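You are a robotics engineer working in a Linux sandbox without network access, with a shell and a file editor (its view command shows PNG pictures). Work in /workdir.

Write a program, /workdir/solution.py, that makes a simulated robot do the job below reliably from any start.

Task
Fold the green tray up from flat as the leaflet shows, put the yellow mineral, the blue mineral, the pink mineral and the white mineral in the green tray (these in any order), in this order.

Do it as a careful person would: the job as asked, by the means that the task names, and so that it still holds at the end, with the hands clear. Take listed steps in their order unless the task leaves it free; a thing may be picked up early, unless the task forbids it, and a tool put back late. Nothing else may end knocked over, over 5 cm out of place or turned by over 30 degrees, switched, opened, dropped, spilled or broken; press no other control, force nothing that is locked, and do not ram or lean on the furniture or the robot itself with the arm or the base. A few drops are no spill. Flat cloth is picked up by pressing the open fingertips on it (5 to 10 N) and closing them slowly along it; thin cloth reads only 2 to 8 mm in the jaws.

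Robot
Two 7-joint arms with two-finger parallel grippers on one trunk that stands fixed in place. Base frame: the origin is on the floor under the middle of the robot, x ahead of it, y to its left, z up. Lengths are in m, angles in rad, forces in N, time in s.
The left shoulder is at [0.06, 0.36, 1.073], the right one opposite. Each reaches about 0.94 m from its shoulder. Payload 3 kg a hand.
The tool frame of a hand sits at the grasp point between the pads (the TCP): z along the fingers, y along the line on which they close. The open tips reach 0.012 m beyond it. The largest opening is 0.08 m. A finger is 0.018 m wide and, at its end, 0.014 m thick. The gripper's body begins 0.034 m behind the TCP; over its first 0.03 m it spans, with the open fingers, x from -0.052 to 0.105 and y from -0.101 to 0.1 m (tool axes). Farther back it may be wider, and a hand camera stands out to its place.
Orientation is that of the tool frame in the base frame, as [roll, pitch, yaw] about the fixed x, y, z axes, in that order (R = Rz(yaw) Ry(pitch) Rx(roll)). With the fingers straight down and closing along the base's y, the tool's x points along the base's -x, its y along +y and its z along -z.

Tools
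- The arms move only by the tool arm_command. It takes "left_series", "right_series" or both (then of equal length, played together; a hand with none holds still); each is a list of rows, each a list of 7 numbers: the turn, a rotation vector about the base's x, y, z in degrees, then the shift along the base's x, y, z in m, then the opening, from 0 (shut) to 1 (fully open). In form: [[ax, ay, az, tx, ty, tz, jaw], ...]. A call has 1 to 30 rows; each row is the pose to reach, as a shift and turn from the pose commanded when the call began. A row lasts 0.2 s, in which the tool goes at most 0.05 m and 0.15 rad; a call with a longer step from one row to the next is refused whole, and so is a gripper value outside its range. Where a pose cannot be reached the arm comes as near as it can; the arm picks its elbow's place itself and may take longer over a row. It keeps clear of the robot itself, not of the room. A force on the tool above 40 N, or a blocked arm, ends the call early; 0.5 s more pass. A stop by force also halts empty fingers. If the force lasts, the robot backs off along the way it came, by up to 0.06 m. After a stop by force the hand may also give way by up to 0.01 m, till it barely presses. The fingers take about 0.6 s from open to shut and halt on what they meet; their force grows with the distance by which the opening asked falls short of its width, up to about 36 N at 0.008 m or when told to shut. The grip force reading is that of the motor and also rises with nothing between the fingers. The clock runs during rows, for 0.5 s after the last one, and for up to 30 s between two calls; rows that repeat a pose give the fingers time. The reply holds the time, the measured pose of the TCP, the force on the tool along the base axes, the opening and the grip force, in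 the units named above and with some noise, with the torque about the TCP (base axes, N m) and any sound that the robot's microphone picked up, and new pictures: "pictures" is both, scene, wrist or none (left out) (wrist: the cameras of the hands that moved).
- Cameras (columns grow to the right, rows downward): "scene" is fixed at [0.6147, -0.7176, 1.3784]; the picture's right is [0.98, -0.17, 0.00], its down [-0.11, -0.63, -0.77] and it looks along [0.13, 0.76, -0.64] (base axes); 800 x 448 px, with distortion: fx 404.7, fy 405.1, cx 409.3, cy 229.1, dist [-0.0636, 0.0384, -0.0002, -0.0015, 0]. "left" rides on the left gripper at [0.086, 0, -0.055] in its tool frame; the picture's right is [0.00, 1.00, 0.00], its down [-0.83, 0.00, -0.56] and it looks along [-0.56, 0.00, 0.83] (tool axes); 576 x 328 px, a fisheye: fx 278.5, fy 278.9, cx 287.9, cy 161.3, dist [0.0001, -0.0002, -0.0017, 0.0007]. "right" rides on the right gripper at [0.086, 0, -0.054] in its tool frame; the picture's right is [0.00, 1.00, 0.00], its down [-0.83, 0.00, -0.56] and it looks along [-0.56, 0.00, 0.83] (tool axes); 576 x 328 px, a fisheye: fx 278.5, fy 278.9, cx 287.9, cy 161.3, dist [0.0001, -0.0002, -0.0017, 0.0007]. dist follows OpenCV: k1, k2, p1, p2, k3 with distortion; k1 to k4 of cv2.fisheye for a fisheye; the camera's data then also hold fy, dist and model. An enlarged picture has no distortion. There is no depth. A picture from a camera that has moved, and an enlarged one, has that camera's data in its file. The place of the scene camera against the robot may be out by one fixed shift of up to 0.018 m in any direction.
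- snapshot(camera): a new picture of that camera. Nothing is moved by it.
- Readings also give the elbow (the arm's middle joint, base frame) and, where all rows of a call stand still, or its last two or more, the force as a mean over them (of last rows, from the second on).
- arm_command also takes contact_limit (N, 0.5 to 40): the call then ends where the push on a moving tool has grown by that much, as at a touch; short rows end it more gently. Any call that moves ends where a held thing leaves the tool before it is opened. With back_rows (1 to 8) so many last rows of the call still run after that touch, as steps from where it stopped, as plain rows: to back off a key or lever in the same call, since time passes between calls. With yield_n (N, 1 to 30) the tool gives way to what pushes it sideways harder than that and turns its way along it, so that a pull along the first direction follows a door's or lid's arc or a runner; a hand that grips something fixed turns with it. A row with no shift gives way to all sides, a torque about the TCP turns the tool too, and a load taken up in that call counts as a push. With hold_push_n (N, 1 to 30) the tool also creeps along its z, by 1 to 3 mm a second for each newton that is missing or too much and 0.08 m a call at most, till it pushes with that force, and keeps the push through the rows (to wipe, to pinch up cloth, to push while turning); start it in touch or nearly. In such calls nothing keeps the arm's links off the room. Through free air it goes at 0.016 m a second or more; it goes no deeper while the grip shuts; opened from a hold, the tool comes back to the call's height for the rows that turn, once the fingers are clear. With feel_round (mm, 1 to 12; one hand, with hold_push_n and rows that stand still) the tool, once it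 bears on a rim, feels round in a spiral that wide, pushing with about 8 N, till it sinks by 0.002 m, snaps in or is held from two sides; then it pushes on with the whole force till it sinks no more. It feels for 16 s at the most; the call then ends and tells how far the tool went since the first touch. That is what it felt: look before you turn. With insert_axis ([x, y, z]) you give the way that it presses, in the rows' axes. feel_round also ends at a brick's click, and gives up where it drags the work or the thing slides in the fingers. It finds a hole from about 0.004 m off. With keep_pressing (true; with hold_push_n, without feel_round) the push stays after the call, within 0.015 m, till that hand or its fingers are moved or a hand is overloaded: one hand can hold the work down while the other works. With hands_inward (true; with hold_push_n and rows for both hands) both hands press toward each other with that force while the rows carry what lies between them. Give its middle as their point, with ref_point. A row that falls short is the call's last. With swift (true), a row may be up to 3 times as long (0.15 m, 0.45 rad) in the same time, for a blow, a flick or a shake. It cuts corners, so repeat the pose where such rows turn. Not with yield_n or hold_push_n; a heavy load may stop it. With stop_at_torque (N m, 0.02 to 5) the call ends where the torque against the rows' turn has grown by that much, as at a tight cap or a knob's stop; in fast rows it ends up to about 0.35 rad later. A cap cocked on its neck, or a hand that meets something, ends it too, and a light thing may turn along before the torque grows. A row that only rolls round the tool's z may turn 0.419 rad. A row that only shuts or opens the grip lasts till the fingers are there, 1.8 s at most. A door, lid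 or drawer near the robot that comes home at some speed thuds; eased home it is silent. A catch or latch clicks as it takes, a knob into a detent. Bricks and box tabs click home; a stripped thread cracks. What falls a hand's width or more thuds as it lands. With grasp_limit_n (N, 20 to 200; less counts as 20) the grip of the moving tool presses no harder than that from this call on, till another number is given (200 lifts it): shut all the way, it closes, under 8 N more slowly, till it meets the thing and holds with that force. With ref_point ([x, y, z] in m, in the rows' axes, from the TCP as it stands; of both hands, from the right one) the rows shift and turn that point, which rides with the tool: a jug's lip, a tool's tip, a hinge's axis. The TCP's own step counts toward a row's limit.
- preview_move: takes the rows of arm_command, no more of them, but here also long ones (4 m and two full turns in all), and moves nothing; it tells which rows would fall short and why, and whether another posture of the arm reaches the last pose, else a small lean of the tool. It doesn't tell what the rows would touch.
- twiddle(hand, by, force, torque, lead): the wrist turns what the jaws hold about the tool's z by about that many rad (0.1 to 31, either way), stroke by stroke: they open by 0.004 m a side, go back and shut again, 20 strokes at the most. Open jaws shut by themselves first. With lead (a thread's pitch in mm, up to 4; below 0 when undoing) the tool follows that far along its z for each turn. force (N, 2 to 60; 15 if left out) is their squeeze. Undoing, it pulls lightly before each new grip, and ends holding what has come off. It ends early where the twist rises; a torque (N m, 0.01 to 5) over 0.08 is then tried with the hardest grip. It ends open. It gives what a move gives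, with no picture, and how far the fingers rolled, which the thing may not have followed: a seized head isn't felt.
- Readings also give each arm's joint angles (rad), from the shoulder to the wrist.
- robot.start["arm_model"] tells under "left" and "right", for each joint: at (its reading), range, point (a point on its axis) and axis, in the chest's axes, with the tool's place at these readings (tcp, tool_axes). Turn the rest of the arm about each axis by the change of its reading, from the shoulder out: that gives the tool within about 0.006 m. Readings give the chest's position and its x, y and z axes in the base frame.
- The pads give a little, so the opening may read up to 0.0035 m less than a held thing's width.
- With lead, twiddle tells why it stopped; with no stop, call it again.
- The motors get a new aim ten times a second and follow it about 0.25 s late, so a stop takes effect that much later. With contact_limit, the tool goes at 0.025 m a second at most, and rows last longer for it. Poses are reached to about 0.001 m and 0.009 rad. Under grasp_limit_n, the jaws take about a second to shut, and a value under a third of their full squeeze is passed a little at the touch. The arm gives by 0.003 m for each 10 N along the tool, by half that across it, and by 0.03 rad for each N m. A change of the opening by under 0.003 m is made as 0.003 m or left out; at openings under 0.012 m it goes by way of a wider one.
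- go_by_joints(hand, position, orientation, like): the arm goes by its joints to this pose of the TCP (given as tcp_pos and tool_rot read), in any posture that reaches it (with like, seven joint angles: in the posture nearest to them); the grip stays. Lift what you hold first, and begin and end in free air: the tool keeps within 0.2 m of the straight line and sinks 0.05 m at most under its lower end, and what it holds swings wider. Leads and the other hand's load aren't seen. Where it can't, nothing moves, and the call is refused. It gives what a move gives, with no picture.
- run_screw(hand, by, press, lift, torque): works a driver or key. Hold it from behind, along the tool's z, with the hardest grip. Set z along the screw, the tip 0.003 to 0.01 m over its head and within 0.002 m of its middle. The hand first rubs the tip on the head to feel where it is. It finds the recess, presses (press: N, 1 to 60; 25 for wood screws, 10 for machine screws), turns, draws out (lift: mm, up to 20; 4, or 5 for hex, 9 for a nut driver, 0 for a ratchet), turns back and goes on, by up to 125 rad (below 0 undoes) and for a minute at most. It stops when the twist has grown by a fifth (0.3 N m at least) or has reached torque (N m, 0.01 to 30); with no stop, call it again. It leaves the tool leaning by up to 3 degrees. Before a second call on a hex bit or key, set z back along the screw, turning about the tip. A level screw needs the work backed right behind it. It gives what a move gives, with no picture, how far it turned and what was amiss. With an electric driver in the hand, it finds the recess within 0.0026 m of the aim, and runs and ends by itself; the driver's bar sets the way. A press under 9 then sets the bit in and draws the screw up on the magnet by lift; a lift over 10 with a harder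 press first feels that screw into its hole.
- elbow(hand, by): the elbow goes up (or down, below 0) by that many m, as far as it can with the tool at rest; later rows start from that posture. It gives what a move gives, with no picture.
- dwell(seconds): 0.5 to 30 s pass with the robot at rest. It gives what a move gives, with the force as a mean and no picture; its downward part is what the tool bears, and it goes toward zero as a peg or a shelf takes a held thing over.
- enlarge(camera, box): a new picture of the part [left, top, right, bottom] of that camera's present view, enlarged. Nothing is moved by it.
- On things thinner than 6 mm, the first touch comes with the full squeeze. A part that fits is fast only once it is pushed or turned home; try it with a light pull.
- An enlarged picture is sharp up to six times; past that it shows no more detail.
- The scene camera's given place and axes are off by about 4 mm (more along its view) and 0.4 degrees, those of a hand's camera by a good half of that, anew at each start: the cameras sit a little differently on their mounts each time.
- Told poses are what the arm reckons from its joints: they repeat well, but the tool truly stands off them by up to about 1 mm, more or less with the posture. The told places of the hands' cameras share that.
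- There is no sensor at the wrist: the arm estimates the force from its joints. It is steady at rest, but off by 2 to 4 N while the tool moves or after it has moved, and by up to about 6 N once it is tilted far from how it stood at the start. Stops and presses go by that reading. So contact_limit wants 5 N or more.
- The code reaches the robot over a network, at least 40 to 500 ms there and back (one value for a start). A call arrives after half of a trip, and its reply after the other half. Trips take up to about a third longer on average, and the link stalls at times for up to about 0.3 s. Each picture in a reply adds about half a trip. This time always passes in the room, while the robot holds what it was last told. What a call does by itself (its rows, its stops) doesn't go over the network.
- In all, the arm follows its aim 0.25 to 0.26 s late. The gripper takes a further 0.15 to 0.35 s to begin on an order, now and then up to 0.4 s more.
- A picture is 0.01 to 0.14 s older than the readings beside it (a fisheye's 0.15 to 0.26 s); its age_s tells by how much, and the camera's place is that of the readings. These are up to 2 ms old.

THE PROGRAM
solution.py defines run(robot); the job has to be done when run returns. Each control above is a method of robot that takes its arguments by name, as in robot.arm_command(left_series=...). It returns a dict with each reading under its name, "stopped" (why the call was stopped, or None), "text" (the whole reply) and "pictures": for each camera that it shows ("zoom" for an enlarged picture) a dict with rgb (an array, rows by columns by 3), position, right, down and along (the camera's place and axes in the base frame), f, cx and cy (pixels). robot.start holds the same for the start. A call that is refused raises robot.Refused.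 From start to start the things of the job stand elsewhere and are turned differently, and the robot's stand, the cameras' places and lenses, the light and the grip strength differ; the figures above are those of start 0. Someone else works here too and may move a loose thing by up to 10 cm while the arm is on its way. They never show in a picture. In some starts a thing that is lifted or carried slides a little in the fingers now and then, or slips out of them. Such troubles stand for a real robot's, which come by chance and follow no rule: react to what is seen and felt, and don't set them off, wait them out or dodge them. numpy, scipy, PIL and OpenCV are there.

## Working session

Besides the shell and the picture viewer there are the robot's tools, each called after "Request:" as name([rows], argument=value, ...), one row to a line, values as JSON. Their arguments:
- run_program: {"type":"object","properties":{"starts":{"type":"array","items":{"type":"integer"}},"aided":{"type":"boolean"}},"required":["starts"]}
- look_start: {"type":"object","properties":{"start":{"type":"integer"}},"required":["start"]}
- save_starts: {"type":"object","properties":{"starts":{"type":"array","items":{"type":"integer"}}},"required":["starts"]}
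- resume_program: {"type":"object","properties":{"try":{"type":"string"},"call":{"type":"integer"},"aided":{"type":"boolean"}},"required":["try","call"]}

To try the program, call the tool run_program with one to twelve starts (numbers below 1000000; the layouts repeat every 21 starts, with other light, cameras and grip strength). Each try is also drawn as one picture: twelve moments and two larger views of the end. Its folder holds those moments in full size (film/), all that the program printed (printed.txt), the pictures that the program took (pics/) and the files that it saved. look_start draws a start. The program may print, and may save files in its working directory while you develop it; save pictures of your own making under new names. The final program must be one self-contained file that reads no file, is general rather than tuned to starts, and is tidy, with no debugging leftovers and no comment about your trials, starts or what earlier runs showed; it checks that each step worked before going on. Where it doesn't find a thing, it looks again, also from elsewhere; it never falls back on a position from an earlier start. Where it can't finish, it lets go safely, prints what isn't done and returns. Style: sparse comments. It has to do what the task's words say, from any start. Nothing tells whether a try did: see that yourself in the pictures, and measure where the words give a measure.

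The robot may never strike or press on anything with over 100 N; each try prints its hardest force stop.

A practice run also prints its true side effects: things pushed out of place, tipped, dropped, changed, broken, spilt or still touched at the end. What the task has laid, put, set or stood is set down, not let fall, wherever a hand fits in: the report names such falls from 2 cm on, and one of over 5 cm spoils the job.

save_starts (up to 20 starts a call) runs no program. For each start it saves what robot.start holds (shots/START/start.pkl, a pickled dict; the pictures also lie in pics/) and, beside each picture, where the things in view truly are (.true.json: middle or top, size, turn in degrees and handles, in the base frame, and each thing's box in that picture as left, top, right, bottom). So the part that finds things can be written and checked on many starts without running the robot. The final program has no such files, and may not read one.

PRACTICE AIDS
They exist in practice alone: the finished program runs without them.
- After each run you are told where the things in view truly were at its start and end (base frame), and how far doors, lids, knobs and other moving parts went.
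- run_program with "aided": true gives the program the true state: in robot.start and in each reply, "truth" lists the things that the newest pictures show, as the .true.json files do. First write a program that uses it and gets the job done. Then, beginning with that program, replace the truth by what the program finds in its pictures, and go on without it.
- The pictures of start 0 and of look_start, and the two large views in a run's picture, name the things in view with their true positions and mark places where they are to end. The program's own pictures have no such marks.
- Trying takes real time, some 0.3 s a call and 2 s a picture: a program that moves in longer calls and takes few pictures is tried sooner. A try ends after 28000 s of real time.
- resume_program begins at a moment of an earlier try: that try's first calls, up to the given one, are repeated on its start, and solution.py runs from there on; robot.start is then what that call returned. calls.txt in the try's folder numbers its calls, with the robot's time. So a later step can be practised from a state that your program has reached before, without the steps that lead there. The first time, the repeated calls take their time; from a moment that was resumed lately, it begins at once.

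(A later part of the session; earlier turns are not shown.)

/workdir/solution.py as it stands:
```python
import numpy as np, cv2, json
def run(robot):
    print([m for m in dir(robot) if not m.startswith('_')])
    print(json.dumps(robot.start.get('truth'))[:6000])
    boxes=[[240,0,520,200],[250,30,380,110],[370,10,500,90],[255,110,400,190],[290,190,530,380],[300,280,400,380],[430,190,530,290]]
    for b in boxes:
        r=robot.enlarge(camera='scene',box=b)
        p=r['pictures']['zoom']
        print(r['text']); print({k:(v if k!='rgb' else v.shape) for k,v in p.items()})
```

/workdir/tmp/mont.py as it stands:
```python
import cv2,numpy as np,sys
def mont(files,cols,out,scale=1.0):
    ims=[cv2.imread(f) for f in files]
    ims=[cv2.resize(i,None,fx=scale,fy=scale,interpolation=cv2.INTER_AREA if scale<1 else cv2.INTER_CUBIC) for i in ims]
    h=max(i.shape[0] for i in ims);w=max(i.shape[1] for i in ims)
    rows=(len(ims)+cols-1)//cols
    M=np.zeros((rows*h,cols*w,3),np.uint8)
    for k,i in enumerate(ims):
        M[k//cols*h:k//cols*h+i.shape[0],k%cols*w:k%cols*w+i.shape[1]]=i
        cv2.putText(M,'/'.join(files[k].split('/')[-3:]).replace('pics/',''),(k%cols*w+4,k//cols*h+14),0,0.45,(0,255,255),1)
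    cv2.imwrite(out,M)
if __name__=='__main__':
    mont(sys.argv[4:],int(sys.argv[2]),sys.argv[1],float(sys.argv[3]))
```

Request:
run_program(starts=[14], aided=true)

```text
start 14: the program ran to its end; ended at 2 s after 7 calls; force stops 0; side effects: none; picture: runs/002_start14/film.png
truly, at the start (base frame, m): green tray middle [0.672, -0.039, 0.741], turned -73.0 degrees; yellow mineral middle [0.603, 0.219, 0.758], turned -82.0 degrees; green tray inside top [0.676, -0.038, 0.743], turned -73.0 degrees; blue mineral middle [0.743, 0.212, 0.759], turned -125.0 degrees; pink mineral middle [0.615, -0.33, 0.759], turned -72.0 degrees; white mineral middle [0.759, -0.366, 0.759], turned -46.0 degrees; green tray left inner wall middle [0.623, 0.126, 0.741], turned to 0.0 degrees (shut 90.0, open 0.0); green tray right front ear middle [0.625, -0.175, 0.741], turned to 0.0 degrees (shut 90.0, open 0.0); green tray left wall top middle [0.631, 0.1, 0.741], turned to 0.0 degrees (shut 90.0, open 0.0); green tray left outer wall middle [0.639, 0.074, 0.741], turned to 0.0 degrees (shut 90.0, open 0.0); green tray left back ear middle [0.72, 0.097, 0.741], turned to 0.0 degrees (shut 90.0, open 0.0); green tray right inner wall middle [0.721, -0.204, 0.741], turned to 0.0 degrees (shut 90.0, open 0.0); green tray right wall top middle [0.714, -0.178, 0.741], turned to 0.0 degrees (shut 90.0, open 0.0); green tray right outer wall middle [0.706, -0.152, 0.741], turned to 0.0 degrees (shut 90.0, open 0.0); green tray front wall middle [0.59, -0.063, 0.741], turned to 0.0 degrees (shut 90.0, open 0.0); green tray left front ear middle [0.558, 0.049, 0.741], turned to 0.0 degrees (shut 90.0, open 0.0)
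truly, at the end (base frame, m): green tray middle [0.672, -0.039, 0.741], turned -73.0 degrees; yellow mineral middle [0.603, 0.219, 0.758], turned -82.0 degrees; green tray inside top [0.676, -0.038, 0.743], turned -73.0 degrees; blue mineral middle [0.743, 0.212, 0.759], turned -125.0 degrees; pink mineral middle [0.615, -0.33, 0.759], turned -72.0 degrees; white mineral middle [0.759, -0.366, 0.759], turned -46.0 degrees; green tray left inner wall middle [0.623, 0.126, 0.741], turned to 0.0 degrees (shut 90.0, open 0.0); green tray right front ear middle [0.625, -0.175, 0.741], turned to 0.0 degrees (shut 90.0, open 0.0); green tray left wall top middle [0.631, 0.1, 0.741], turned to 0.0 degrees (shut 90.0, open 0.0); green tray left outer wall middle [0.639, 0.074, 0.741], turned to 0.0 degrees (shut 90.0, open 0.0); green tray left back ear middle [0.72, 0.097, 0.741], turned to 0.0 degrees (shut 90.0, open 0.0); green tray right inner wall middle [0.721, -0.204, 0.741], turned to 0.0 degrees (shut 90.0, open 0.0); green tray right wall top middle [0.714, -0.178, 0.741], turned to 0.0 degrees (shut 90.0, open 0.0); green tray right outer wall middle [0.706, -0.152, 0.741], turned to 0.0 degrees (shut 90.0, open 0.0); green tray front wall middle [0.59, -0.063, 0.741], turned to 0.0 degrees (shut 90.0, open 0.0); green tray left front ear middle [0.558, 0.049, 0.741], turned to 0.0 degrees (shut 90.0, open 0.0)
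truly, parts that move: green tray left inner wall turns from 90 (shut) to 0 (open) degrees: 0 at the start, 0 to 0 on the way, 0 at the end; green tray right front ear turns from 90 (shut) to 0 (open) degrees: 0 at the start, 0 to 0 on the way, 0 at the end; green tray left wall top turns from 90 (shut) to 0 (open) degrees: 0 at the start, 0 to 0 on the way, 0 at the end; green tray left outer wall turns from 90 (shut) to 0 (open) degrees: 0 at the start, 0 to 0 on the way, 0 at the end; green tray left back ear turns from 90 (shut) to 0 (open) degrees: 0 at the start, 0 to 0 on the way, 0 at the end; green tray right inner wall turns from 90 (shut) to 0 (open) degrees: 0 at the start, 0 to 0 on the way, 0 at the end; green tray right wall top turns from 90 (shut) to 0 (open) degrees: 0 at the start, 0 to 0 on the way, 0 at the end; green tray right outer wall turns from 90 (shut) to 0 (open) degrees: 0 at the start, 0 to 0 on the way, 0 at the end
l", "centre": [0.59, -0.063, 0.741], "moves": "turns", "axis": [-0.29, 0.96, 0.0], "pivot": [0.613, -0.056, 0.741], "now": 0.0, "shut_open": [90.0, 0.0]}, {"name": "green tray left front ear", "centre": [0.558, 0.049, 0.741], "handles": [[0.556, 0.072, 0.741]], "moves": "turns", "axis": [0.96, 0.29, 0.0], "pivot": [0.564, 0.023, 0.741], "now": 0.0, "shut_open": [90.0, 0.0]}]
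2.21 times; it has an f, cx and cy of its own
{'position': array([0.3813, 0.0466, 1.6648]), 'right': array([-0.2666, -0.9638,  0.    ]), 'down': array([-0.892 ,  0.2467, -0.3788]), 'along': array([ 0.3651, -0.101 , -0.9255]), 'f': 1234.1, 'cx': 465.2, 'cy': 512.1, 'age_s': 0.103, 'rgb': (448, 800, 3)}
5.48 times; it has an f, cx and cy of its own
{'position': array([0.3813, 0.0466, 1.6648]), 'right': array([-0.2666, -0.9638,  0.    ]), 'down': array([-0.892 ,  0.2467, -0.3788]), 'along': array([ 0.3651, -0.101 , -0.9255]), 'f': 3061.8, 'cx': 920.8, 'cy': 1101.7, 'age_s': 0.099, 'rgb': (448, 800, 3)}
5.48 times; it has an f, cx and cy of its own
{'position': array([0.3813, 0.0466, 1.6648]), 'right': array([-0.2666, -0.9638,  0.    ]), 'down': array([-0.892 ,  0.2467, -0.3788]), 'along': array([ 0.3651, -0.101 , -0.9255]), 'f': 3061.8, 'cx': 256.4, 'cy': 1212.4, 'age_s': 0.095, 'rgb': (448, 800, 3)}
5.48 times; it has an f, cx and cy of its own
{'position': array([0.3813, 0.0466, 1.6648]), 'right': array([-0.2666, -0.9638,  0.    ]), 'down': array([-0.892 ,  0.2467, -0.3788]), 'along': array([ 0.3651, -0.101 , -0.9255]), 'f': 3063.4, 'cx': 850.7, 'cy': 659.2, 'age_s': 0.115, 'rgb': (448, 800, 3)}
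2.34 times; it has an f, cx and cy of its own
{'position': array([0.3813, 0.0466, 1.6648]), 'right': array([-0.2666, -0.9638,  0.    ]), 'down': array([-0.892 ,  0.2467, -0.3788]), 'along': array([ 0.3651, -0.101 , -0.9255]), 'f': 1309.1, 'cx': 397.8, 'cy': 91.8, 'age_s': 0.101, 'rgb': (448, 800, 3)}
4.44 times; it has an f, cx and cy of its own
{'position': array([0.3813, 0.0466, 1.6648]), 'right': array([-0.2666, -0.9638,  0.    ]), 'down': array([-0.892 ,  0.2467, -0.3788]), 'along': array([ 0.3651, -0.101 , -0.9255]), 'f': 2481.6, 'cx': 664.5, 'cy': -225.9, 'age_s': 0.107, 'rgb': (448, 800, 3)}
4.46 times; it has an f, cx and cy of its own
{'position': array([0.3813, 0.0466, 1.6648]), 'right': array([-0.2666, -0.9638,  0.    ]), 'down': array([-0.892 ,  0.2467, -0.3788]), 'along': array([ 0.3651, -0.101 , -0.9255]), 'f': 2494.1, 'cx': 83.1, 'cy': 175.0, 'age_s': 0.103, 'rgb': (448, 800, 3)}
```

```bash
cd /workdir; ls -R runs/002_start14; cat runs/002_start14/calls.txt; head -c 7000 runs/002_start14/printed.txt; python3 tmp/mont.py tmp/m1.png 2 1.0 runs/002_start14/pics/*zoom*.png
```

```text
runs/002_start14:
calls.txt
film
film.png
pics
printed.txt
solution.py

runs/002_start14/film:
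00_0s.png
01_0s.png
02_0s.png
03_0s.png
04_0s.png
05_0s.png
06_2s.png
07_2s.png
08_2s.png
09_2s.png
10_2s.png
11_2s.png

runs/002_start14/pics:
000_left.json
000_left.png
000_right.json
000_right.png
000_scene.json
000_scene.png
001_zoom.json
001_zoom.png
002_zoom.json
002_zoom.png
003_zoom.json
003_zoom.png
004_zoom.json
004_zoom.png
005_zoom.json
005_zoom.png
006_zoom.json
006_zoom.png
007_zoom.json
007_zoom.png
1 0.1 s enlarge
2 0.3 s enlarge
3 0.6 s enlarge
4 0.8 s enlarge
5 1.0 s enlarge
6 1.2 s enlarge
7 1.5 s enlarge
['Refused', 'start']
[{"name": "green tray", "centre": [0.672, -0.039, 0.741], "size": [0.186, 0.123, 0.003], "yaw": -73.0, "tilt": 0, "foot_top_z": [0.74, 0.743]}, {"name": "yellow mineral", "centre": [0.603, 0.219, 0.758], "size": [0.039, 0.039, 0.036], "yaw": -82.0, "tilt": 0, "foot_top_z": [0.74, 0.776]}, {"name": "green tray inside", "top": [0.676, -0.038, 0.743], "size": [0.142, 0.096], "yaw": -73.0}, {"name": "blue mineral", "centre": [0.743, 0.212, 0.759], "size": [0.039, 0.039, 0.038], "yaw": -125.0, "tilt": 0, "foot_top_z": [0.74, 0.778]}, {"name": "pink mineral", "centre": [0.615, -0.33, 0.759], "size": [0.038, 0.039, 0.038], "yaw": -72.0, "tilt": 0, "foot_top_z": [0.74, 0.778]}, {"name": "white mineral", "centre": [0.759, -0.366, 0.759], "size": [0.039, 0.038, 0.037], "yaw": -46.0, "tilt": 0, "foot_top_z": [0.74, 0.777]}, {"name": "green tray left inner wall", "centre": [0.623, 0.126, 0.741], "handles": [[0.619, 0.141, 0.741]], "moves": "turns", "axis": [0.96, 0.29, 0.0], "pivot": [0.63, 0.103, 0.741], "now": 0.0, "shut_open": [90.0, 0.0]}, {"name": "green tray right front ear", "centre": [0.625, -0.175, 0.741], "handles": [[0.635, -0.195, 0.741]], "moves": "turns", "axis": [-0.96, -0.29, 0.0], "pivot": [0.615, -0.15, 0.741], "now": 0.0, "shut_open":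 [90.0, 0.0]}, {"name": "green tray left wall top", "centre": [0.631, 0.1, 0.741], "moves": "turns", "axis": [0.96, 0.29, 0.0], "pivot": [0.632, 0.097, 0.741], "now": 0.0, "shut_open": [90.0, 0.0]}, {"name": "green tray left outer wall", "centre": [0.639, 0.074, 0.741], "moves": "turns", "axis": [0.96, 0.29, 0.0], "pivot": [0.646, 0.051, 0.741], "now": 0.0, "shut_open": [90.0, 0.0]}, {"name": "green tray left back ear", "centre": [0.72, 0.097, 0.741], "handles": [[0.709, 0.118, 0.741]], "moves": "turns", "axis": [0.96, 0.29, 0.0], "pivot": [0.729, 0.072, 0.741], "now": 0.0, "shut_open": [90.0, 0.0]}, {"name": "green tray right inner wall", "centre": [0.721, -0.204, 0.741], "handles": [[0.726, -0.219, 0.741]], "moves": "turns", "axis": [-0.96, -0.29, 0.0], "pivot": [0.714, -0.181, 0.741], "now": 0.0, "shut_open": [90.0, 0.0]}, {"name": "green tray right wall top", "centre": [0.714, -0.178, 0.741], "moves": "turns", "axis": [-0.96, -0.29, 0.0], "pivot": [0.713, -0.174, 0.741], "now": 0.0, "shut_open": [90.0, 0.0]}, {"name": "green tray right outer wall", "centre": [0.706, -0.152, 0.741], "moves": "turns", "axis": [-0.96, -0.29, 0.0], "pivot": [0.699, -0.128, 0.741], "now": 0.0, "shut_open": [90.0, 0.0]}, {"name": "green tray front wall", "centre": [0.59, -0.063, 0.741], "moves": "turns", "axis": [-0.29, 0.96, 0.0], "pivot": [0.613, -0.056, 0.741], "now": 0.0, "shut_open": [90.0, 0.0]}, {"name": "green tray left front ear", "centre": [0.558, 0.049, 0.741], "handles": [[0.556, 0.072, 0.741]], "moves": "turns", "axis": [0.96, 0.29, 0.0], "pivot": [0.564, 0.023, 0.741], "now": 0.0, "shut_open": [90.0, 0.0]}]
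2.21 times; it has an f, cx and cy of its own
{'position': array([0.3813, 0.0466, 1.6648]), 'right': array([-0.2666, -0.9638,  0.    ]), 'down': array([-0.892 ,  0.2467, -0.3788]), 'along': array([ 0.3651, -0.101 , -0.9255]), 'f': 1234.1, 'cx': 465.2, 'cy': 512.1, 'age_s': 0.103, 'rgb': (448, 800, 3)}
5.48 times; it has an f, cx and cy of its own
{'position': array([0.3813, 0.0466, 1.6648]), 'right': array([-0.2666, -0.9638,  0.    ]), 'down': array([-0.892 ,  0.2467, -0.3788]), 'along': array([ 0.3651, -0.101 , -0.9255]), 'f': 3061.8, 'cx': 920.8, 'cy': 1101.7, 'age_s': 0.099, 'rgb': (448, 800, 3)}
5.48 times; it has an f, cx and cy of its own
{'position': array([0.3813, 0.0466, 1.6648]), 'right': array([-0.2666, -0.9638,  0.    ]), 'down': array([-0.892 ,  0.2467, -0.3788]), 'along': array([ 0.3651, -0.101 , -0.9255]), 'f': 3061.8, 'cx': 256.4, 'cy': 1212.4, 'age_s': 0.095, 'rgb': (448, 800, 3)}
5.48 times; it has an f, cx and cy of its own
{'position': array([0.3813, 0.0466, 1.6648]), 'right': array([-0.2666, -0.9638,  0.    ]), 'down': array([-0.892 ,  0.2467, -0.3788]), 'along': array([ 0.3651, -0.101 , -0.9255]), 'f': 3063.4, 'cx': 850.7, 'cy': 659.2, 'age_s': 0.115, 'rgb': (448, 800, 3)}
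2.34 times; it has an f, cx and cy of its own
{'position': array([0.3813, 0.0466, 1.6648]), 'right': array([-0.2666, -0.9638,  0.    ]), 'down': array([-0.892 ,  0.2467, -0.3788]), 'along': array([ 0.3651, -0.101 , -0.9255]), 'f': 1309.1, 'cx': 397.8, 'cy': 91.8, 'age_s': 0.101, 'rgb': (448, 800, 3)}
4.44 times; it has an f, cx and cy of its own
{'position': array([0.3813, 0.0466, 1.6648]), 'right': array([-0.2666, -0.9638,  0.    ]), 'down': array([-0.892 ,  0.2467, -0.3788]), 'along': array([ 0.3651, -0.101 , -0.9255]), 'f': 2481.6, 'cx': 664.5, 'cy': -225.9, 'age_s': 0.107, 'rgb': (448, 800, 3)}
4.46 times; it has an f, cx and cy of its own
{'position': array([0.3813, 0.0466, 1.6648]), 'right': array([-0.2666, -0.9638,  0.    ]), 'down': array([-0.892 ,  0.2467, -0.3788]), 'along': array([ 0.3651, -0.101 , -0.9255]), 'f': 2494.1, 'cx': 83.1, 'cy': 175.0, 'age_s': 0.103, 'rgb': (448, 800, 3)}
```

View /workdir/tmp/m1.png

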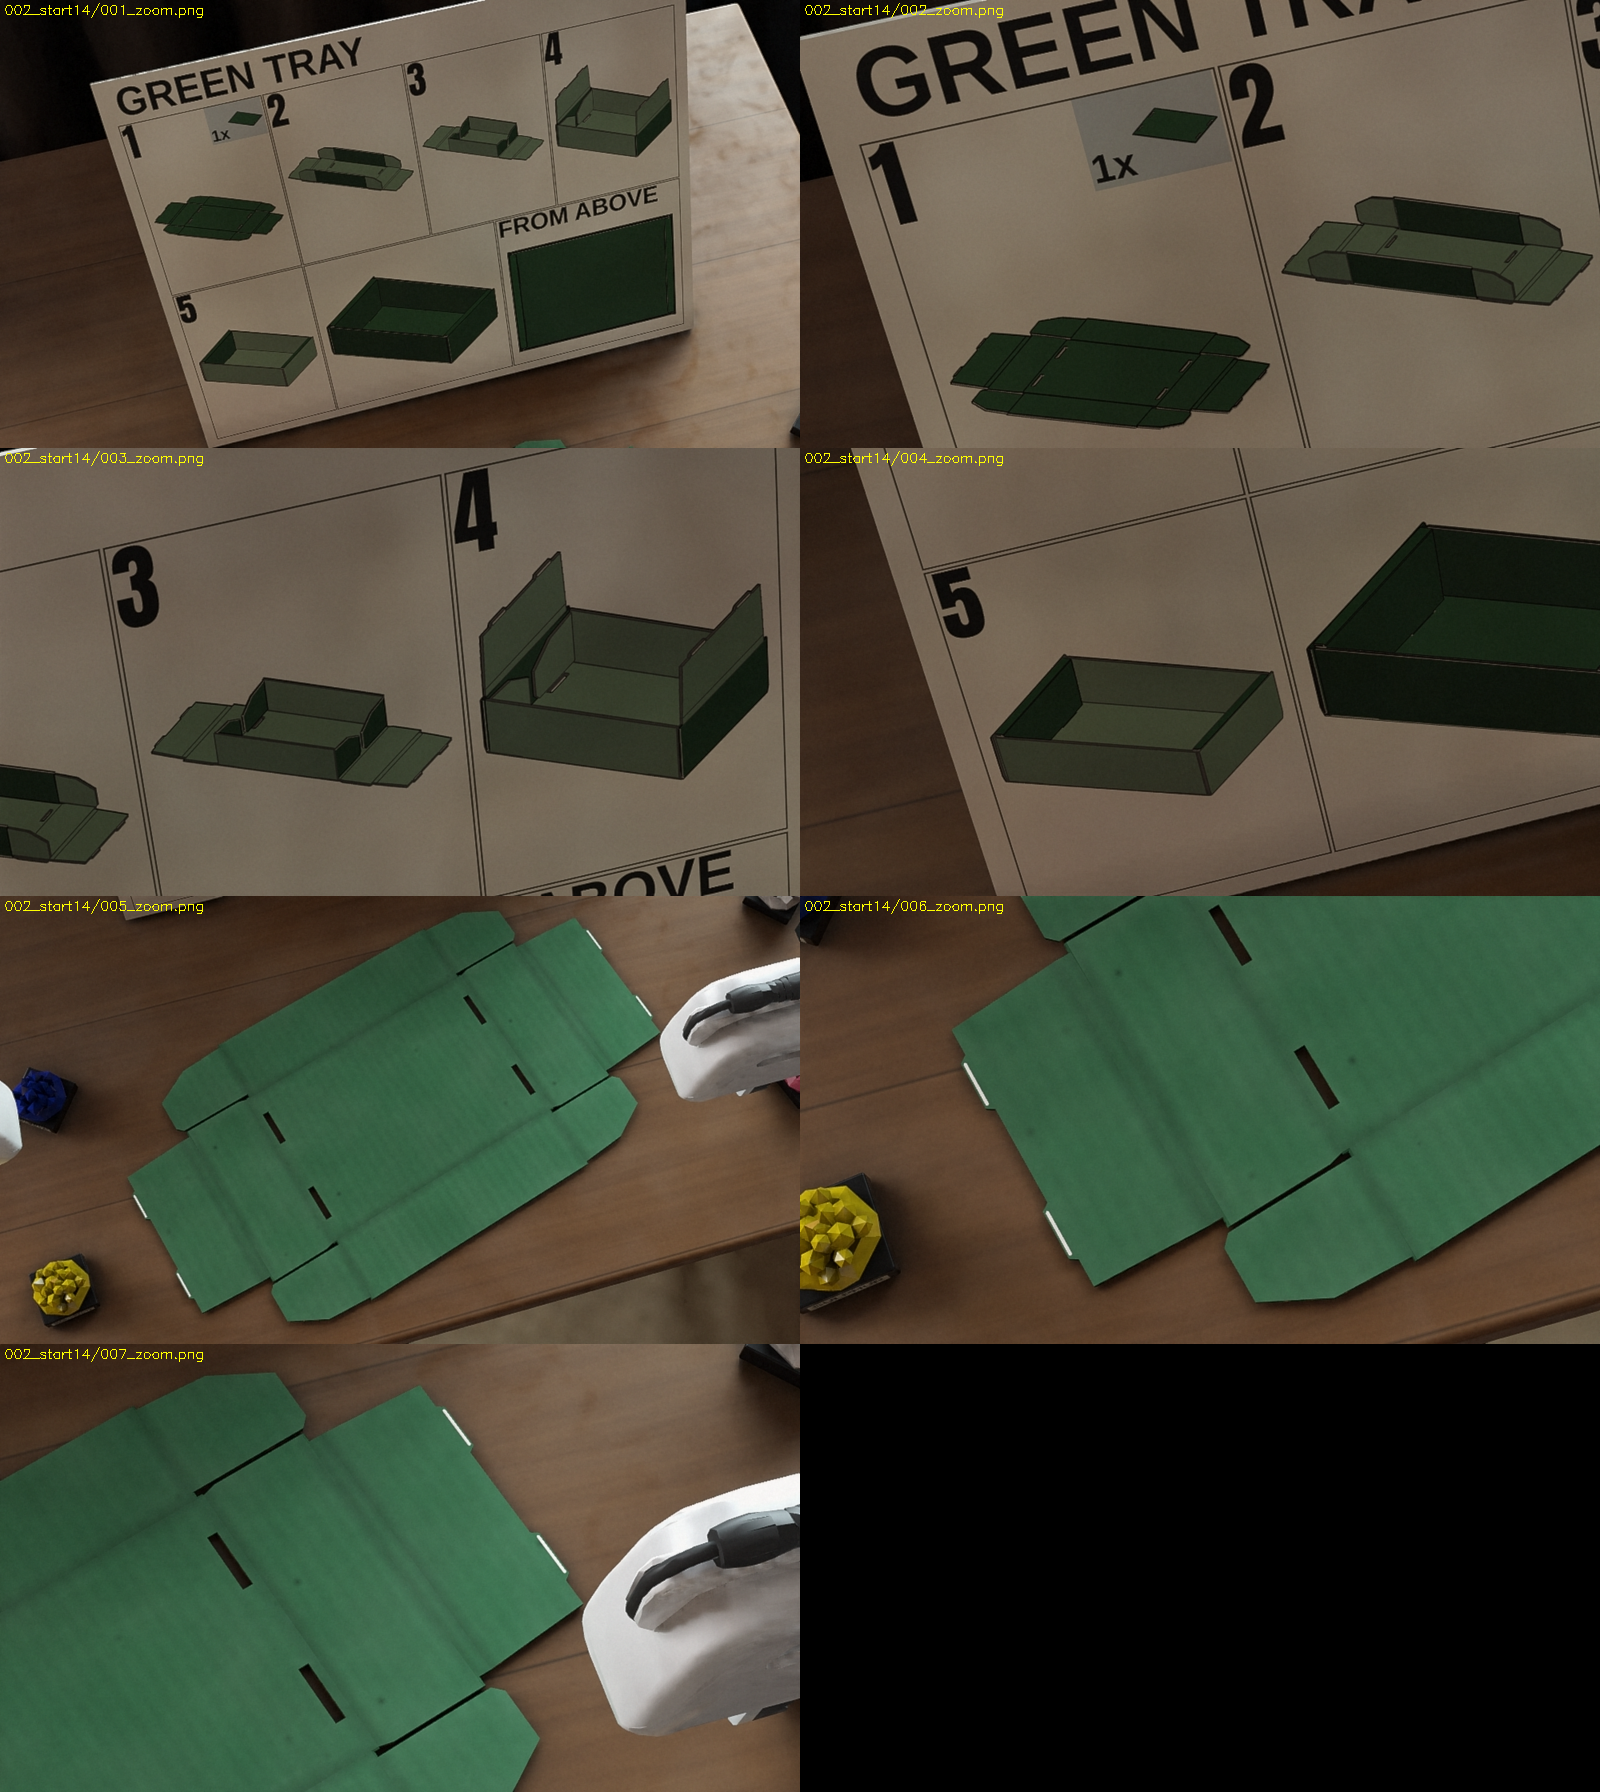

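```bash
cd /workdir; mkdir -p dev; cat > dev/lib.py <<'E'
import numpy as np, cv2, json
from scipy.spatial.transform import Rotation as Rot
np.set_printoptions(precision=4,suppress=True,linewidth=200)
DOWN=np.diag([-1.,1.,-1.])
def rot(ax,deg):
    v={'x':[1,0,0],'y':[0,1,0],'z':[0,0,1]}[ax] if isinstance(ax,str) else ax
    v=np.array(v,float)
    return Rot.from_rotvec(v/np.linalg.norm(v)*np.radians(deg)).as_matrix()
class Pose:
    def __init__(s,p,R,jaw): s.p=np.array(p,float); s.R=np.array(R,float); s.jaw=float(jaw)
    def but(s,p=None,R=None,jaw=None,d=(0,0,0)):
        return Pose((s.p if p is None else np.array(p,float))+np.array(d),s.R if R is None else R,s.jaw if jaw is None else jaw)
def between(a,b,t):
    rv=Rot.from_matrix(b.R@a.R.T).as_rotvec()
    return Pose(a.p+(b.p-a.p)*t,Rot.from_rotvec(rv*t).as_matrix()@a.R,a.jaw+(b.jaw-a.jaw)*t)
def steps(a,b,v,w):
    return max(1,int(np.ceil(max(np.linalg.norm(b.p-a.p)/v,np.linalg.norm(Rot.from_matrix(b.R@a.R.T).as_rotvec())/w)-1e-6)))
class Bot:
    def __init__(s,robot):
        s.r=robot; s.last=robot.start; s.cmd={}
        for h in ('left','right'): s.cmd[h]=s.meas(h)
        s.truth={}
        s.upd(robot.start)
    def upd(s,r):
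        for t in r.get('truth') or []: s.truth[t['name'].replace('green tray','').strip() or 'tray']=t
    def meas(s,h):
        r=s.last
        return Pose(r[h+'_tcp_pos'],Rot.from_euler('xyz',r[h+'_tool_rot']).as_matrix(),np.clip(r[h+'_finger_gap']/0.08,0,1))
    def force(s,h): return np.array(s.last[h+'_wrist_force'])
    def rows(s,h,L):
        c=s.cmd[h]
        return [[*map(float,np.degrees(Rot.from_matrix(q.R@c.R.T).as_rotvec())),*map(float,q.p-c.p),float(np.clip(q.jaw,0,1))] for q in L]
    def plan(s,W,v,w):
        n=len(next(iter(W.values()))); cur={h:s.cmd[h] for h in W}; out={h:[] for h in W}
        for i in range(n):
            k=max(steps(cur[h],W[h][i],v,w) for h in W)
            for h in W:
                out[h]+=[between(cur[h],W[h][i],(j+1)/k) for j in range(k)]; cur[h]=W[h][i]
        return out
    def go(s,left=None,right=None,v=0.04,w=0.14,tag=None,**kw):
        W={h:(x if isinstance(x,list) else [x]) for h,x in (('left',left),('right',right)) if x is not None}
        out=s.plan(W,v,w); n=len(next(iter(out.values())))
        for i in range(0,n,30):
            k=dict(kw)
            if i+30<n: k.pop('pictures',None)
            r=s.r.arm_command(**{h+'_series':s.rows(h,out[h][i:i+30]) for h in W},**k)
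            s.last=r; s.upd(r)
            for h in W:
                s.cmd[h]=out[h][i:i+30][-1]
                if r['stopped'] or 'hold_push_n' in kw or 'yield_n' in kw: s.cmd[h]=s.meas(h).but(jaw=s.cmd[h].jaw)
            if r['stopped']: break
        if tag: s.report(tag,W)
        return r
    def preview(s,left=None,right=None):
        W={h:(x if isinstance(x,list) else [x]) for h,x in (('left',left),('right',right)) if x is not None}
        r=s.r.preview_move(**{h+'_series':s.rows(h,W[h]) for h in W}); return r['text']
    def report(s,tag,W=('left','right')):
        r=s.last; o=f"[{tag}] t={r['time']:.1f}"
        for h in W:
            m=s.meas(h); c=s.cmd[h]
            o+=f" {h[0].upper()} e={np.round((m.p-c.p)*1000,1)} {np.degrees(np.linalg.norm(Rot.from_matrix(m.R@c.R.T).as_rotvec())):.1f}deg F={s.force(h)} gap={r[h+'_finger_gap']}"
        if r['stopped']: o+=' STOP:'+str(r['stopped'])
        keys=[l for l in r['text'].split('\n') if not l.startswith(('time','left_','right_','chest'))]
        if keys: o+=' | '+' / '.join(keys)[:300]
        print(o)
    def angles(s):
        ab={'front wall':'F','back wall':'B','left front ear':'LFe','right front ear':'RFe','left back ear':'LBe','right back ear':'RBe','left outer wall':'Lo','left wall top':'Lt','left inner wall':'Li','right outer wall':'Ro','right wall top':'Rt','right inner wall':'Ri'}
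        t=s.truth['tray']
        return ' '.join(f"{a}={s.truth[n]['now']:.0f}" for n,a in ab.items() if n in s.truth)+f" tray={t['centre']} yaw={t['yaw']} tilt={t['tilt']}"
    def zoom(s,c,half=0.15,cam='scene'):
        p=s.r.start['pictures'].get(cam) if cam=='scene' else None
        if p is None: p=s.scene
        d=np.array(c)-p['position']; z=d@p['along']
        x=p['cx']+p['f']*(d@p['right'])/z; y=p['cy']+p['f']*(d@p['down'])/z; hh=p['f']*half/z
        r=s.r.enlarge(camera=cam,box=[int(max(0,x-hh*1.78)),int(max(0,y-hh)),int(min(800,x+hh*1.78)),int(min(448,y+hh))]); s.upd(r); return r
class Frame:
    def __init__(s,c,yaw): s.c=np.array(c,float); s.yaw=yaw; s.R=rot('z',yaw)
    def P(s,u,v,z): return s.c+s.R@np.array([u,v,z])
    def inv(s,p): return s.R.T@(np.array(p)-s.c)
    def tip(s,p,R,jaw,off=(0,0,0.012)):
        Rw=s.R@R
        return Pose(s.P(*p)-Rw@np.array(off),Rw,jaw)
def true_frame(b):
    t=b.truth['tray']; yaw=t['yaw']+90
    if 'left inner wall' in b.truth and 'right inner wall' in b.truth and b.truth['left outer wall']['now']==0 and b.truth['right outer wall']['now']==0:
        d=np.array(b.truth['left inner wall']['centre'])-b.truth['right inner wall']['centre']; yaw=np.degrees(np.arctan2(-d[0],d[1]))
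    return Frame([t['centre'][0],t['centre'][1],0.74],yaw)
E
cat > dev/mk.sh <<'E'
#!/bin/bash
cd /workdir; cat "$@" > solution.py; python3 -m py_compile solution.py && echo ok
E
chmod +x dev/mk.sh
cat > dev/e1.py <<'E'
def run(robot):
    b=Bot(robot); T=true_frame(b); print(T.c,T.yaw)
    # right hand holds the floor, leaning to the right; fingers close along the tray's u
    Rr=rot('x',35)@DOWN@rot('z',0)
    print(Rr)
    b.go(right=T.tip((0.02,-0.06,0.1),Rr,0),left=T.tip((-0.125,0.06,0.15),DOWN,0),tag='over')
    b.zoom(b.cmd['right'].p,0.1); b.zoom(b.cmd['left'].p,0.1)
    b.go(right=T.tip((0.02,-0.06,0.02),Rr,0),tag='near')
    r=b.go(right=T.tip((0.02,-0.06,-0.005),Rr,0),contact_limit=6,tag='touch'); print(T.inv(b.meas('right').p)); print(r['text'])
    r=b.go(right=[b.cmd['right']]*5,hold_push_n=10,keep_pressing=True,tag='press'); print(T.inv(b.meas('right').p)); print(r['text'])
    b.go(left=T.tip((-0.125,0.06,0.01),DOWN,0),tag='near')
    r=b.go(left=T.tip((-0.125,0.06,-0.005),DOWN,0),contact_limit=5,tag='touch'); print(T.inv(b.meas('left').p))
    b.go(left=T.tip((-0.125,0.06,0.0005),DOWN,0),tag='up'); print(T.inv(b.meas('left').p))
    r=b.go(left=T.tip((-0.11,0.06,0.0005),DOWN,0),contact_limit=5,v=0.002,tag='edge',pictures='wrist'); print(T.inv(b.meas('left').p)); print(b.angles())
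    p0=T.inv(b.cmd['left'].p+b.cmd['left'].R@[0,0,0.012]); 
    for a in (5,15,30,45,60):
        L=[]
        A=np.radians(a); Lw=0.048
        b.go(left=T.tip((p0[0]+Lw*(1-np.cos(A)),0.06,p0[2]+Lw*np.sin(A)),DOWN,0),v=0.003,tag=f'arc{a}')
        b.zoom(T.P(-0.06,0,0.02),0.12); print(b.angles())
    b.go(left=b.cmd['left'].but(d=T.R@[-0.04,0,0.03]),tag='away')
    b.zoom(T.P(-0.06,0,0.02),0.12); print(b.angles())
E
dev/mk.sh dev/lib.py dev/e1.py
```

```text
ok
```

Request:
run_program(starts=[0], aided=true)

```text
start 0: the program ran to its end; ended at 23 s after 22 calls; force stops 0; side effects: sp tray right inner is still touched; picture: runs/003_start0/film.png
truly, at the start (base frame, m): green tray middle [0.706, -0.057, 0.741], turned -87.0 degrees; yellow mineral middle [0.582, 0.138, 0.758], turned -100.0 degrees; green tray inside top [0.71, -0.057, 0.743], turned -87.0 degrees; blue mineral middle [0.725, 0.27, 0.759], turned -111.0 degrees; pink mineral middle [0.621, -0.37, 0.759], turned -134.0 degrees; white mineral middle [0.807, -0.287, 0.759], turned -75.0 degrees; green tray left front ear middle [0.617, 0.055, 0.741], turned to 0.0 degrees (shut 90.0, open 0.0); green tray left inner wall middle [0.698, 0.114, 0.741], turned to 0.0 degrees (shut 90.0, open 0.0); green tray left wall top middle [0.7, 0.087, 0.741], turned to 0.0 degrees (shut 90.0, open 0.0); green tray left outer wall middle [0.701, 0.06, 0.741], turned to 0.0 degrees (shut 90.0, open 0.0); green tray right front ear middle [0.627, -0.178, 0.741], turned to 0.0 degrees (shut 90.0, open 0.0); green tray left back ear middle [0.785, 0.063, 0.741], turned to 0.0 degrees (shut 90.0, open 0.0); green tray front wall middle [0.621, -0.061, 0.741], turned to 0.0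 degrees (shut 90.0, open 0.0); green tray right wall top middle [0.713, -0.202, 0.741], turned to 0.0 degrees (shut 90.0, open 0.0); green tray right inner wall middle [0.714, -0.229, 0.741], turned to 0.0 degrees (shut 90.0, open 0.0); green tray right outer wall middle [0.712, -0.175, 0.741], turned to 0.0 degrees (shut 90.0, open 0.0)
truly, at the end (base frame, m): green tray middle [0.713, -0.055, 0.742], turned -89.0 degrees; yellow mineral middle [0.582, 0.138, 0.758], turned -100.0 degrees; green tray inside top [0.717, -0.055, 0.743], turned -89.0 degrees; blue mineral middle [0.725, 0.27, 0.759], turned -111.0 degrees; pink mineral middle [0.621, -0.37, 0.759], turned -134.0 degrees; white mineral middle [0.807, -0.287, 0.759], turned -75.0 degrees; green tray right outer wall middle [0.715, -0.172, 0.742], turned to 0.0 degrees (shut 90.0, open 0.0); green tray right wall top middle [0.715, -0.2, 0.741], turned to -0.1 degrees (shut 90.0, open 0.0); green tray right back ear middle [0.799, -0.17, 0.742], turned to 0.1 degrees (shut 90.0, open 0.0); green tray back wall middle [0.799, -0.054, 0.742], turned to -0.0 degrees (shut 90.0, open 0.0); green tray front wall middle [0.627, -0.056, 0.742], turned to -0.0 degrees (shut 90.0, open 0.0); green tray right inner wall middle [0.715, -0.226, 0.741], turned to 0.1 degrees (shut 90.0, open 0.0); green tray left front ear middle [0.627, 0.061, 0.742], turned to -0.0 degrees (shut 90.0, open 0.0); green tray right front ear middle [0.63, -0.173, 0.742], turned to 0.1 degrees (shut 90.0, open 0.0); green tray left outer wall middle [0.712, 0.063, 0.742], turned to -0.1 degrees (shut 90.0, open 0.0); green tray left wall top middle [0.711, 0.09, 0.742], turned to -0.0 degrees (shut 90.0, open 0.0)
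truly, parts that move: green tray left front ear turns from 90 (shut) to 0 (open) degrees: 0 at the start, 0 to 0 on the way, -0 at the end; green tray left inner wall turns from 90 (shut) to 0 (open) degrees: 0 at the start, 0 to 0 on the way, 0 at the end; green tray left wall top turns from 90 (shut) to 0 (open) degrees: 0 at the start, 0 to 0 on the way, -0 at the end; green tray left outer wall turns from 90 (shut) to 0 (open) degrees: 0 at the start, -0.2 to 0 on the way, -0.1 at the end; green tray right front ear turns from 90 (shut) to 0 (open) degrees: 0 at the start, 0 to 0.1 on the way, 0.1 at the end; green tray left back ear turns from 90 (shut) to 0 (open) degrees: 0 at the start, 0 to 0 on the way, 0 at the end; green tray front wall turns from 90 (shut) to 0 (open) degrees: 0 at the start, 0 to 0 on the way, -0 at the end; green tray right wall top turns from 90 (shut) to 0 (open) degrees: 0 at the start, -0.1 to 0.6 on the way, -0.1 at the end
 0.2 -0.4  0.3] 0.4deg F=[ 0.2 -0.5  0. ] gap=0.0 | left joints allow a turn about the tool's z of: [4.887, -1.92]
[touch] t=9.7 L e=[0. 0. 0.] 0.0deg F=[-1.4  0.9  1.2] gap=0.0 STOP:stopped in row 1 (left hand): the force on the tool changed by as much as was asked; the commanded pose now lies on the row's line, as far along as the tool got | left joints allow a turn about the tool's z of: [4.887, -1.92] / stopped in row 1 (left hand): the force on the tool changed by as much as was asked; the commanded pose now lies on the row's line, as far along as the tool got
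[-0.1251  0.0596  0.0122]
[up] t=10.6 L e=[ 0.1  0.9 -0.2] 0.3deg F=[-1.   1.5  1.9] gap=0.0 | left joints allow a turn about the tool's z of: [4.887, -1.92]
[-0.1249  0.0609  0.0123]
[edge] t=12.9 L e=[-0.7  0.5  0.2] 0.3deg F=[-2.8  3.3  1.9] gap=0.0 | left joints allow a turn about the tool's z of: [4.887, -1.92]
[-0.1107  0.0605  0.0127]
F=-0 B=0 LFe=0 RFe=0 LBe=0 RBe=0 Lo=0 Lt=-0 Li=0 Ro=-0 Rt=-0 Ri=0 tray=[0.712, -0.055, 0.742] yaw=-89.0 tilt=0
[arc5] t=14.0 L e=[-0.1  0.6  0. ] 0.3deg F=[-1.5  1.2  0.1] gap=0.0 | left joints allow a turn about the tool's z of: [4.887, -1.92]
F=-0 B=0 LFe=0 RFe=0 LBe=0 RBe=0 Lo=0 Lt=-0 Li=0 Ro=-0 Rt=1 Ri=1 tray=[0.713, -0.055, 0.745] yaw=-89.0 tilt=1
[arc15] t=15.6 L e=[ 0.3  0.5 -0. ] 0.3deg F=[-0.6 -0.4 -0.1] gap=0.0 | left joints allow a turn about the tool's z of: [4.887, -1.92]
F=-0 B=0 LFe=-0 RFe=0 LBe=0 RBe=0 Lo=-0 Lt=-0 Li=0 Ro=0 Rt=-0 Ri=0 tray=[0.713, -0.055, 0.742] yaw=-89.0 tilt=0
[arc30] t=17.5 L e=[-0.   0.9 -0.3] 0.3deg F=[0.  0.2 0.3] gap=0.0 | left joints allow a turn about the tool's z of: [4.887, -1.92]
F=-0 B=0 LFe=-0 RFe=0 LBe=0 RBe=0 Lo=-0 Lt=-0 Li=0 Ro=0 Rt=-0 Ri=0 tray=[0.713, -0.055, 0.742] yaw=-89.0 tilt=0
[arc45] t=19.4 L e=[ 0.   0.6 -0.2] 0.3deg F=[-1.3  0.6 -1. ] gap=0.0 | left joints allow a turn about the tool's z of: [4.887, -1.92]
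F=-0 B=0 LFe=-0 RFe=0 LBe=0 RBe=0 Lo=-0 Lt=-0 Li=0 Ro=0 Rt=-0 Ri=0 tray=[0.713, -0.055, 0.742] yaw=-89.0 tilt=0
[arc60] t=21.3 L e=[0.  1.  0.3] 0.3deg F=[-0.3 -1.2  1.6] gap=0.0 | left joints allow a turn about the tool's z of: [4.887, -1.92]
F=-0 B=0 LFe=-0 RFe=0 LBe=0 RBe=0 Lo=-0 Lt=-0 Li=0 Ro=0 Rt=-0 Ri=0 tray=[0.713, -0.055, 0.742] yaw=-89.0 tilt=0
[away] t=22.8 L e=[-0.2  0.6 -0.4] 0.4deg F=[-0.3  1.3  1.1] gap=0.0 | left joints allow a turn about the tool's z of: [4.887, -1.92]
F=-0 B=-0 LFe=-0 RFe=0 LBe=0 RBe=0 Lo=-0 Lt=-0 Li=0 Ro=0 Rt=-0 Ri=0 tray=[0.713, -0.055, 0.742] yaw=-89.0 tilt=0
```

```bash
cd /workdir; head -c 3500 runs/003_start0/printed.txt; ls runs/003_start0/pics/*.png; cd runs/003_start0/pics;  python3 /workdir/tmp/mont.py /workdir/tmp/m1.png 2 1.0 $(ls *zoom*.png | head -4) *_left.png
```

```text
[ 0.706 -0.057  0.74 ] 2.6707533916220356
[[-1.      0.      0.    ]
 [ 0.      0.8192  0.5736]
 [ 0.      0.5736 -0.8192]]
[over] t=2.4 L e=[-0.  -0.  -0.3] 0.4deg F=[-2.3  1.1  1.3] gap=0.0 R e=[ 0.  -0.   0.9] 0.3deg F=[ 0.4 -0.1 -0.6] gap=0.0 | left joints allow a turn about the tool's z of: [4.887, -1.92] / right joints allow a turn about the tool's z of: [2.443, -4.189]
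[near] t=4.0 R e=[0.3 0.1 0.8] 0.2deg F=[ 0.4 -0.6  0.6] gap=0.0 | right joints allow a turn about the tool's z of: [2.618, -4.014]
[touch] t=5.1 R e=[0. 0. 0.] 0.0deg F=[ 0.4 -0.1  0.3] gap=0.0 STOP:stopped in row 1 (right hand): the force on the tool changed by as much as was asked; the commanded pose now lies on the row's line, as far along as the tool got | right joints allow a turn about the tool's z of: [2.618, -4.014] / stopped in row 1 (right hand): the force on the tool changed by as much as was asked; the commanded pose now lies on the row's line, as far along as the tool got
[ 0.0202 -0.0668  0.0279]
time: 5.1
left_tcp_pos: [0.5786, -0.0024, 0.9018]
left_tool_rot: [3.138, -0.004, -3.098]
left_wrist_force: [-0.5, -0.1, 0.1]
left_ft_torque: [-0.13, -0.14, -0.11]
left_finger_gap: 0.0
left_finger_force: 28.3
left_joint angles: [0.435, 0.468, 0.188, 1.887, -0.119, 0.801, 0.73]
left_elbow: [0.2481, 0.2562, 1.319]
right_tcp_pos: [0.7293, -0.1228, 0.7679]
right_tool_rot: [2.536, -0.002, -3.094]
right_wrist_force: [0.4, -0.1, 0.3]
right_ft_torque: [-0.05, 0.18, 0.06]
right_finger_gap: 0.0
right_finger_force: 27.8
right_joint angles: [0.04, 0.935, 0.255, 1.539, 0.641, 0.702, -0.361]
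right_elbow: [0.3609, -0.327, 1.1959]
right joints allow a turn about the tool's z of: [2.618, -4.014]
chest position: [-0.0001, -0.0001, 1.0729]
chest axes: [[1.0, 0.0, 0.0], [0.0, 1.0, 0.0], [0.0, 0.0, 1.0]]
stopped in row 1 (right hand): the force on the tool changed by as much as was asked; the commanded pose now lies on the row's line, as far along as the tool got
[press] t=6.8 R e=[0. 0. 0.] 0.0deg F=[-0.3 -4.1  7.6] gap=0.0 | right joints allow a turn about the tool's z of: [2.618, -4.014]
[ 0.0213 -0.0646  0.0254]
time: 6.8
left_tcp_pos: [0.5784, -0.0025, 0.9019]
left_tool_rot: [3.138, -0.004, -3.098]
left_wrist_force: [-0.4, -0.1, 0.2]
left_mean force: [-0.46, -0.16, 0.13]
left_ft_torque: [-0.13, -0.13, -0.11]
left_finger_gap: 0.0
left_finger_force: 27.9
left_joint angles: [0.435, 0.468, 0.188, 1.887, -0.119, 0.801, 0.73]
left_elbow: [0.2481, 0.2562, 1.319]
right_tcp_pos: [0.7303, -0.1205, 0.7654]
right_tool_rot: [2.559, 0.0, -3.098]
right_wrist_force: [-0.3, -4.1, 7.6]
right_mean force: [-0.07, -3.18, 6.31]
right_still pressing with: 10
right_ft_torque: [-0.83, 0.06, 0.05]
right_finger_gap: 0.0
right_finger_force: 27.8
right_joint angles: [0.059, 0.939, 0.241, 1.532, 0.627, 0.689, -0.339]
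right_elbow: [0.361, -0.3221, 1.1949]
right joints allow a turn about the tool's z of: [2.618, -4.014]
chest position: [-0.0003, -0.0001, 1.0729]
chest axes: [[1.0, 0.0, 0.0002], [0.0, 1.0, 0.0], [-0.0002, 0.0, 1.0]]
[near] t=8.3 L e=[ 0.2 -0.4  0.3] 0.4deg F=[ 0.2 -0.5  0. ] gap=0.0 | left joints allow a turn about the tool's z of: [4.887, -1.92]
[touch] t=9.7 L e=[0. 0. 0.] 0.0deg F=[-1.4  0.9  1.2] gap=0.0 STOP:stopped in row 1 (left hand): the force on the tool changed by as much as was asked; the commanded pose now lies on the row's line, as far along as the tool got | left joints allow a turn about the tool's z of: [4.887, -1.92] / stopped in row 1 (left hand): the force on the tool chruns/003_start0/pics/000_left.png
runs/003_start0/pics/000_right.png
runs/003_start0/pics/000_scene.png
runs/003_start0/pics/002_zoom.png
runs/003_start0/pics/003_zoom.png
runs/003_start0/pics/012_left.png
runs/003_start0/pics/014_zoom.png
runs/003_start0/pics/016_zoom.png
runs/003_start0/pics/019_zoom.png
runs/003_start0/pics/021_zoom.png
runs/003_start0/pics/024_zoom.png
runs/003_start0/pics/026_zoom.png
```

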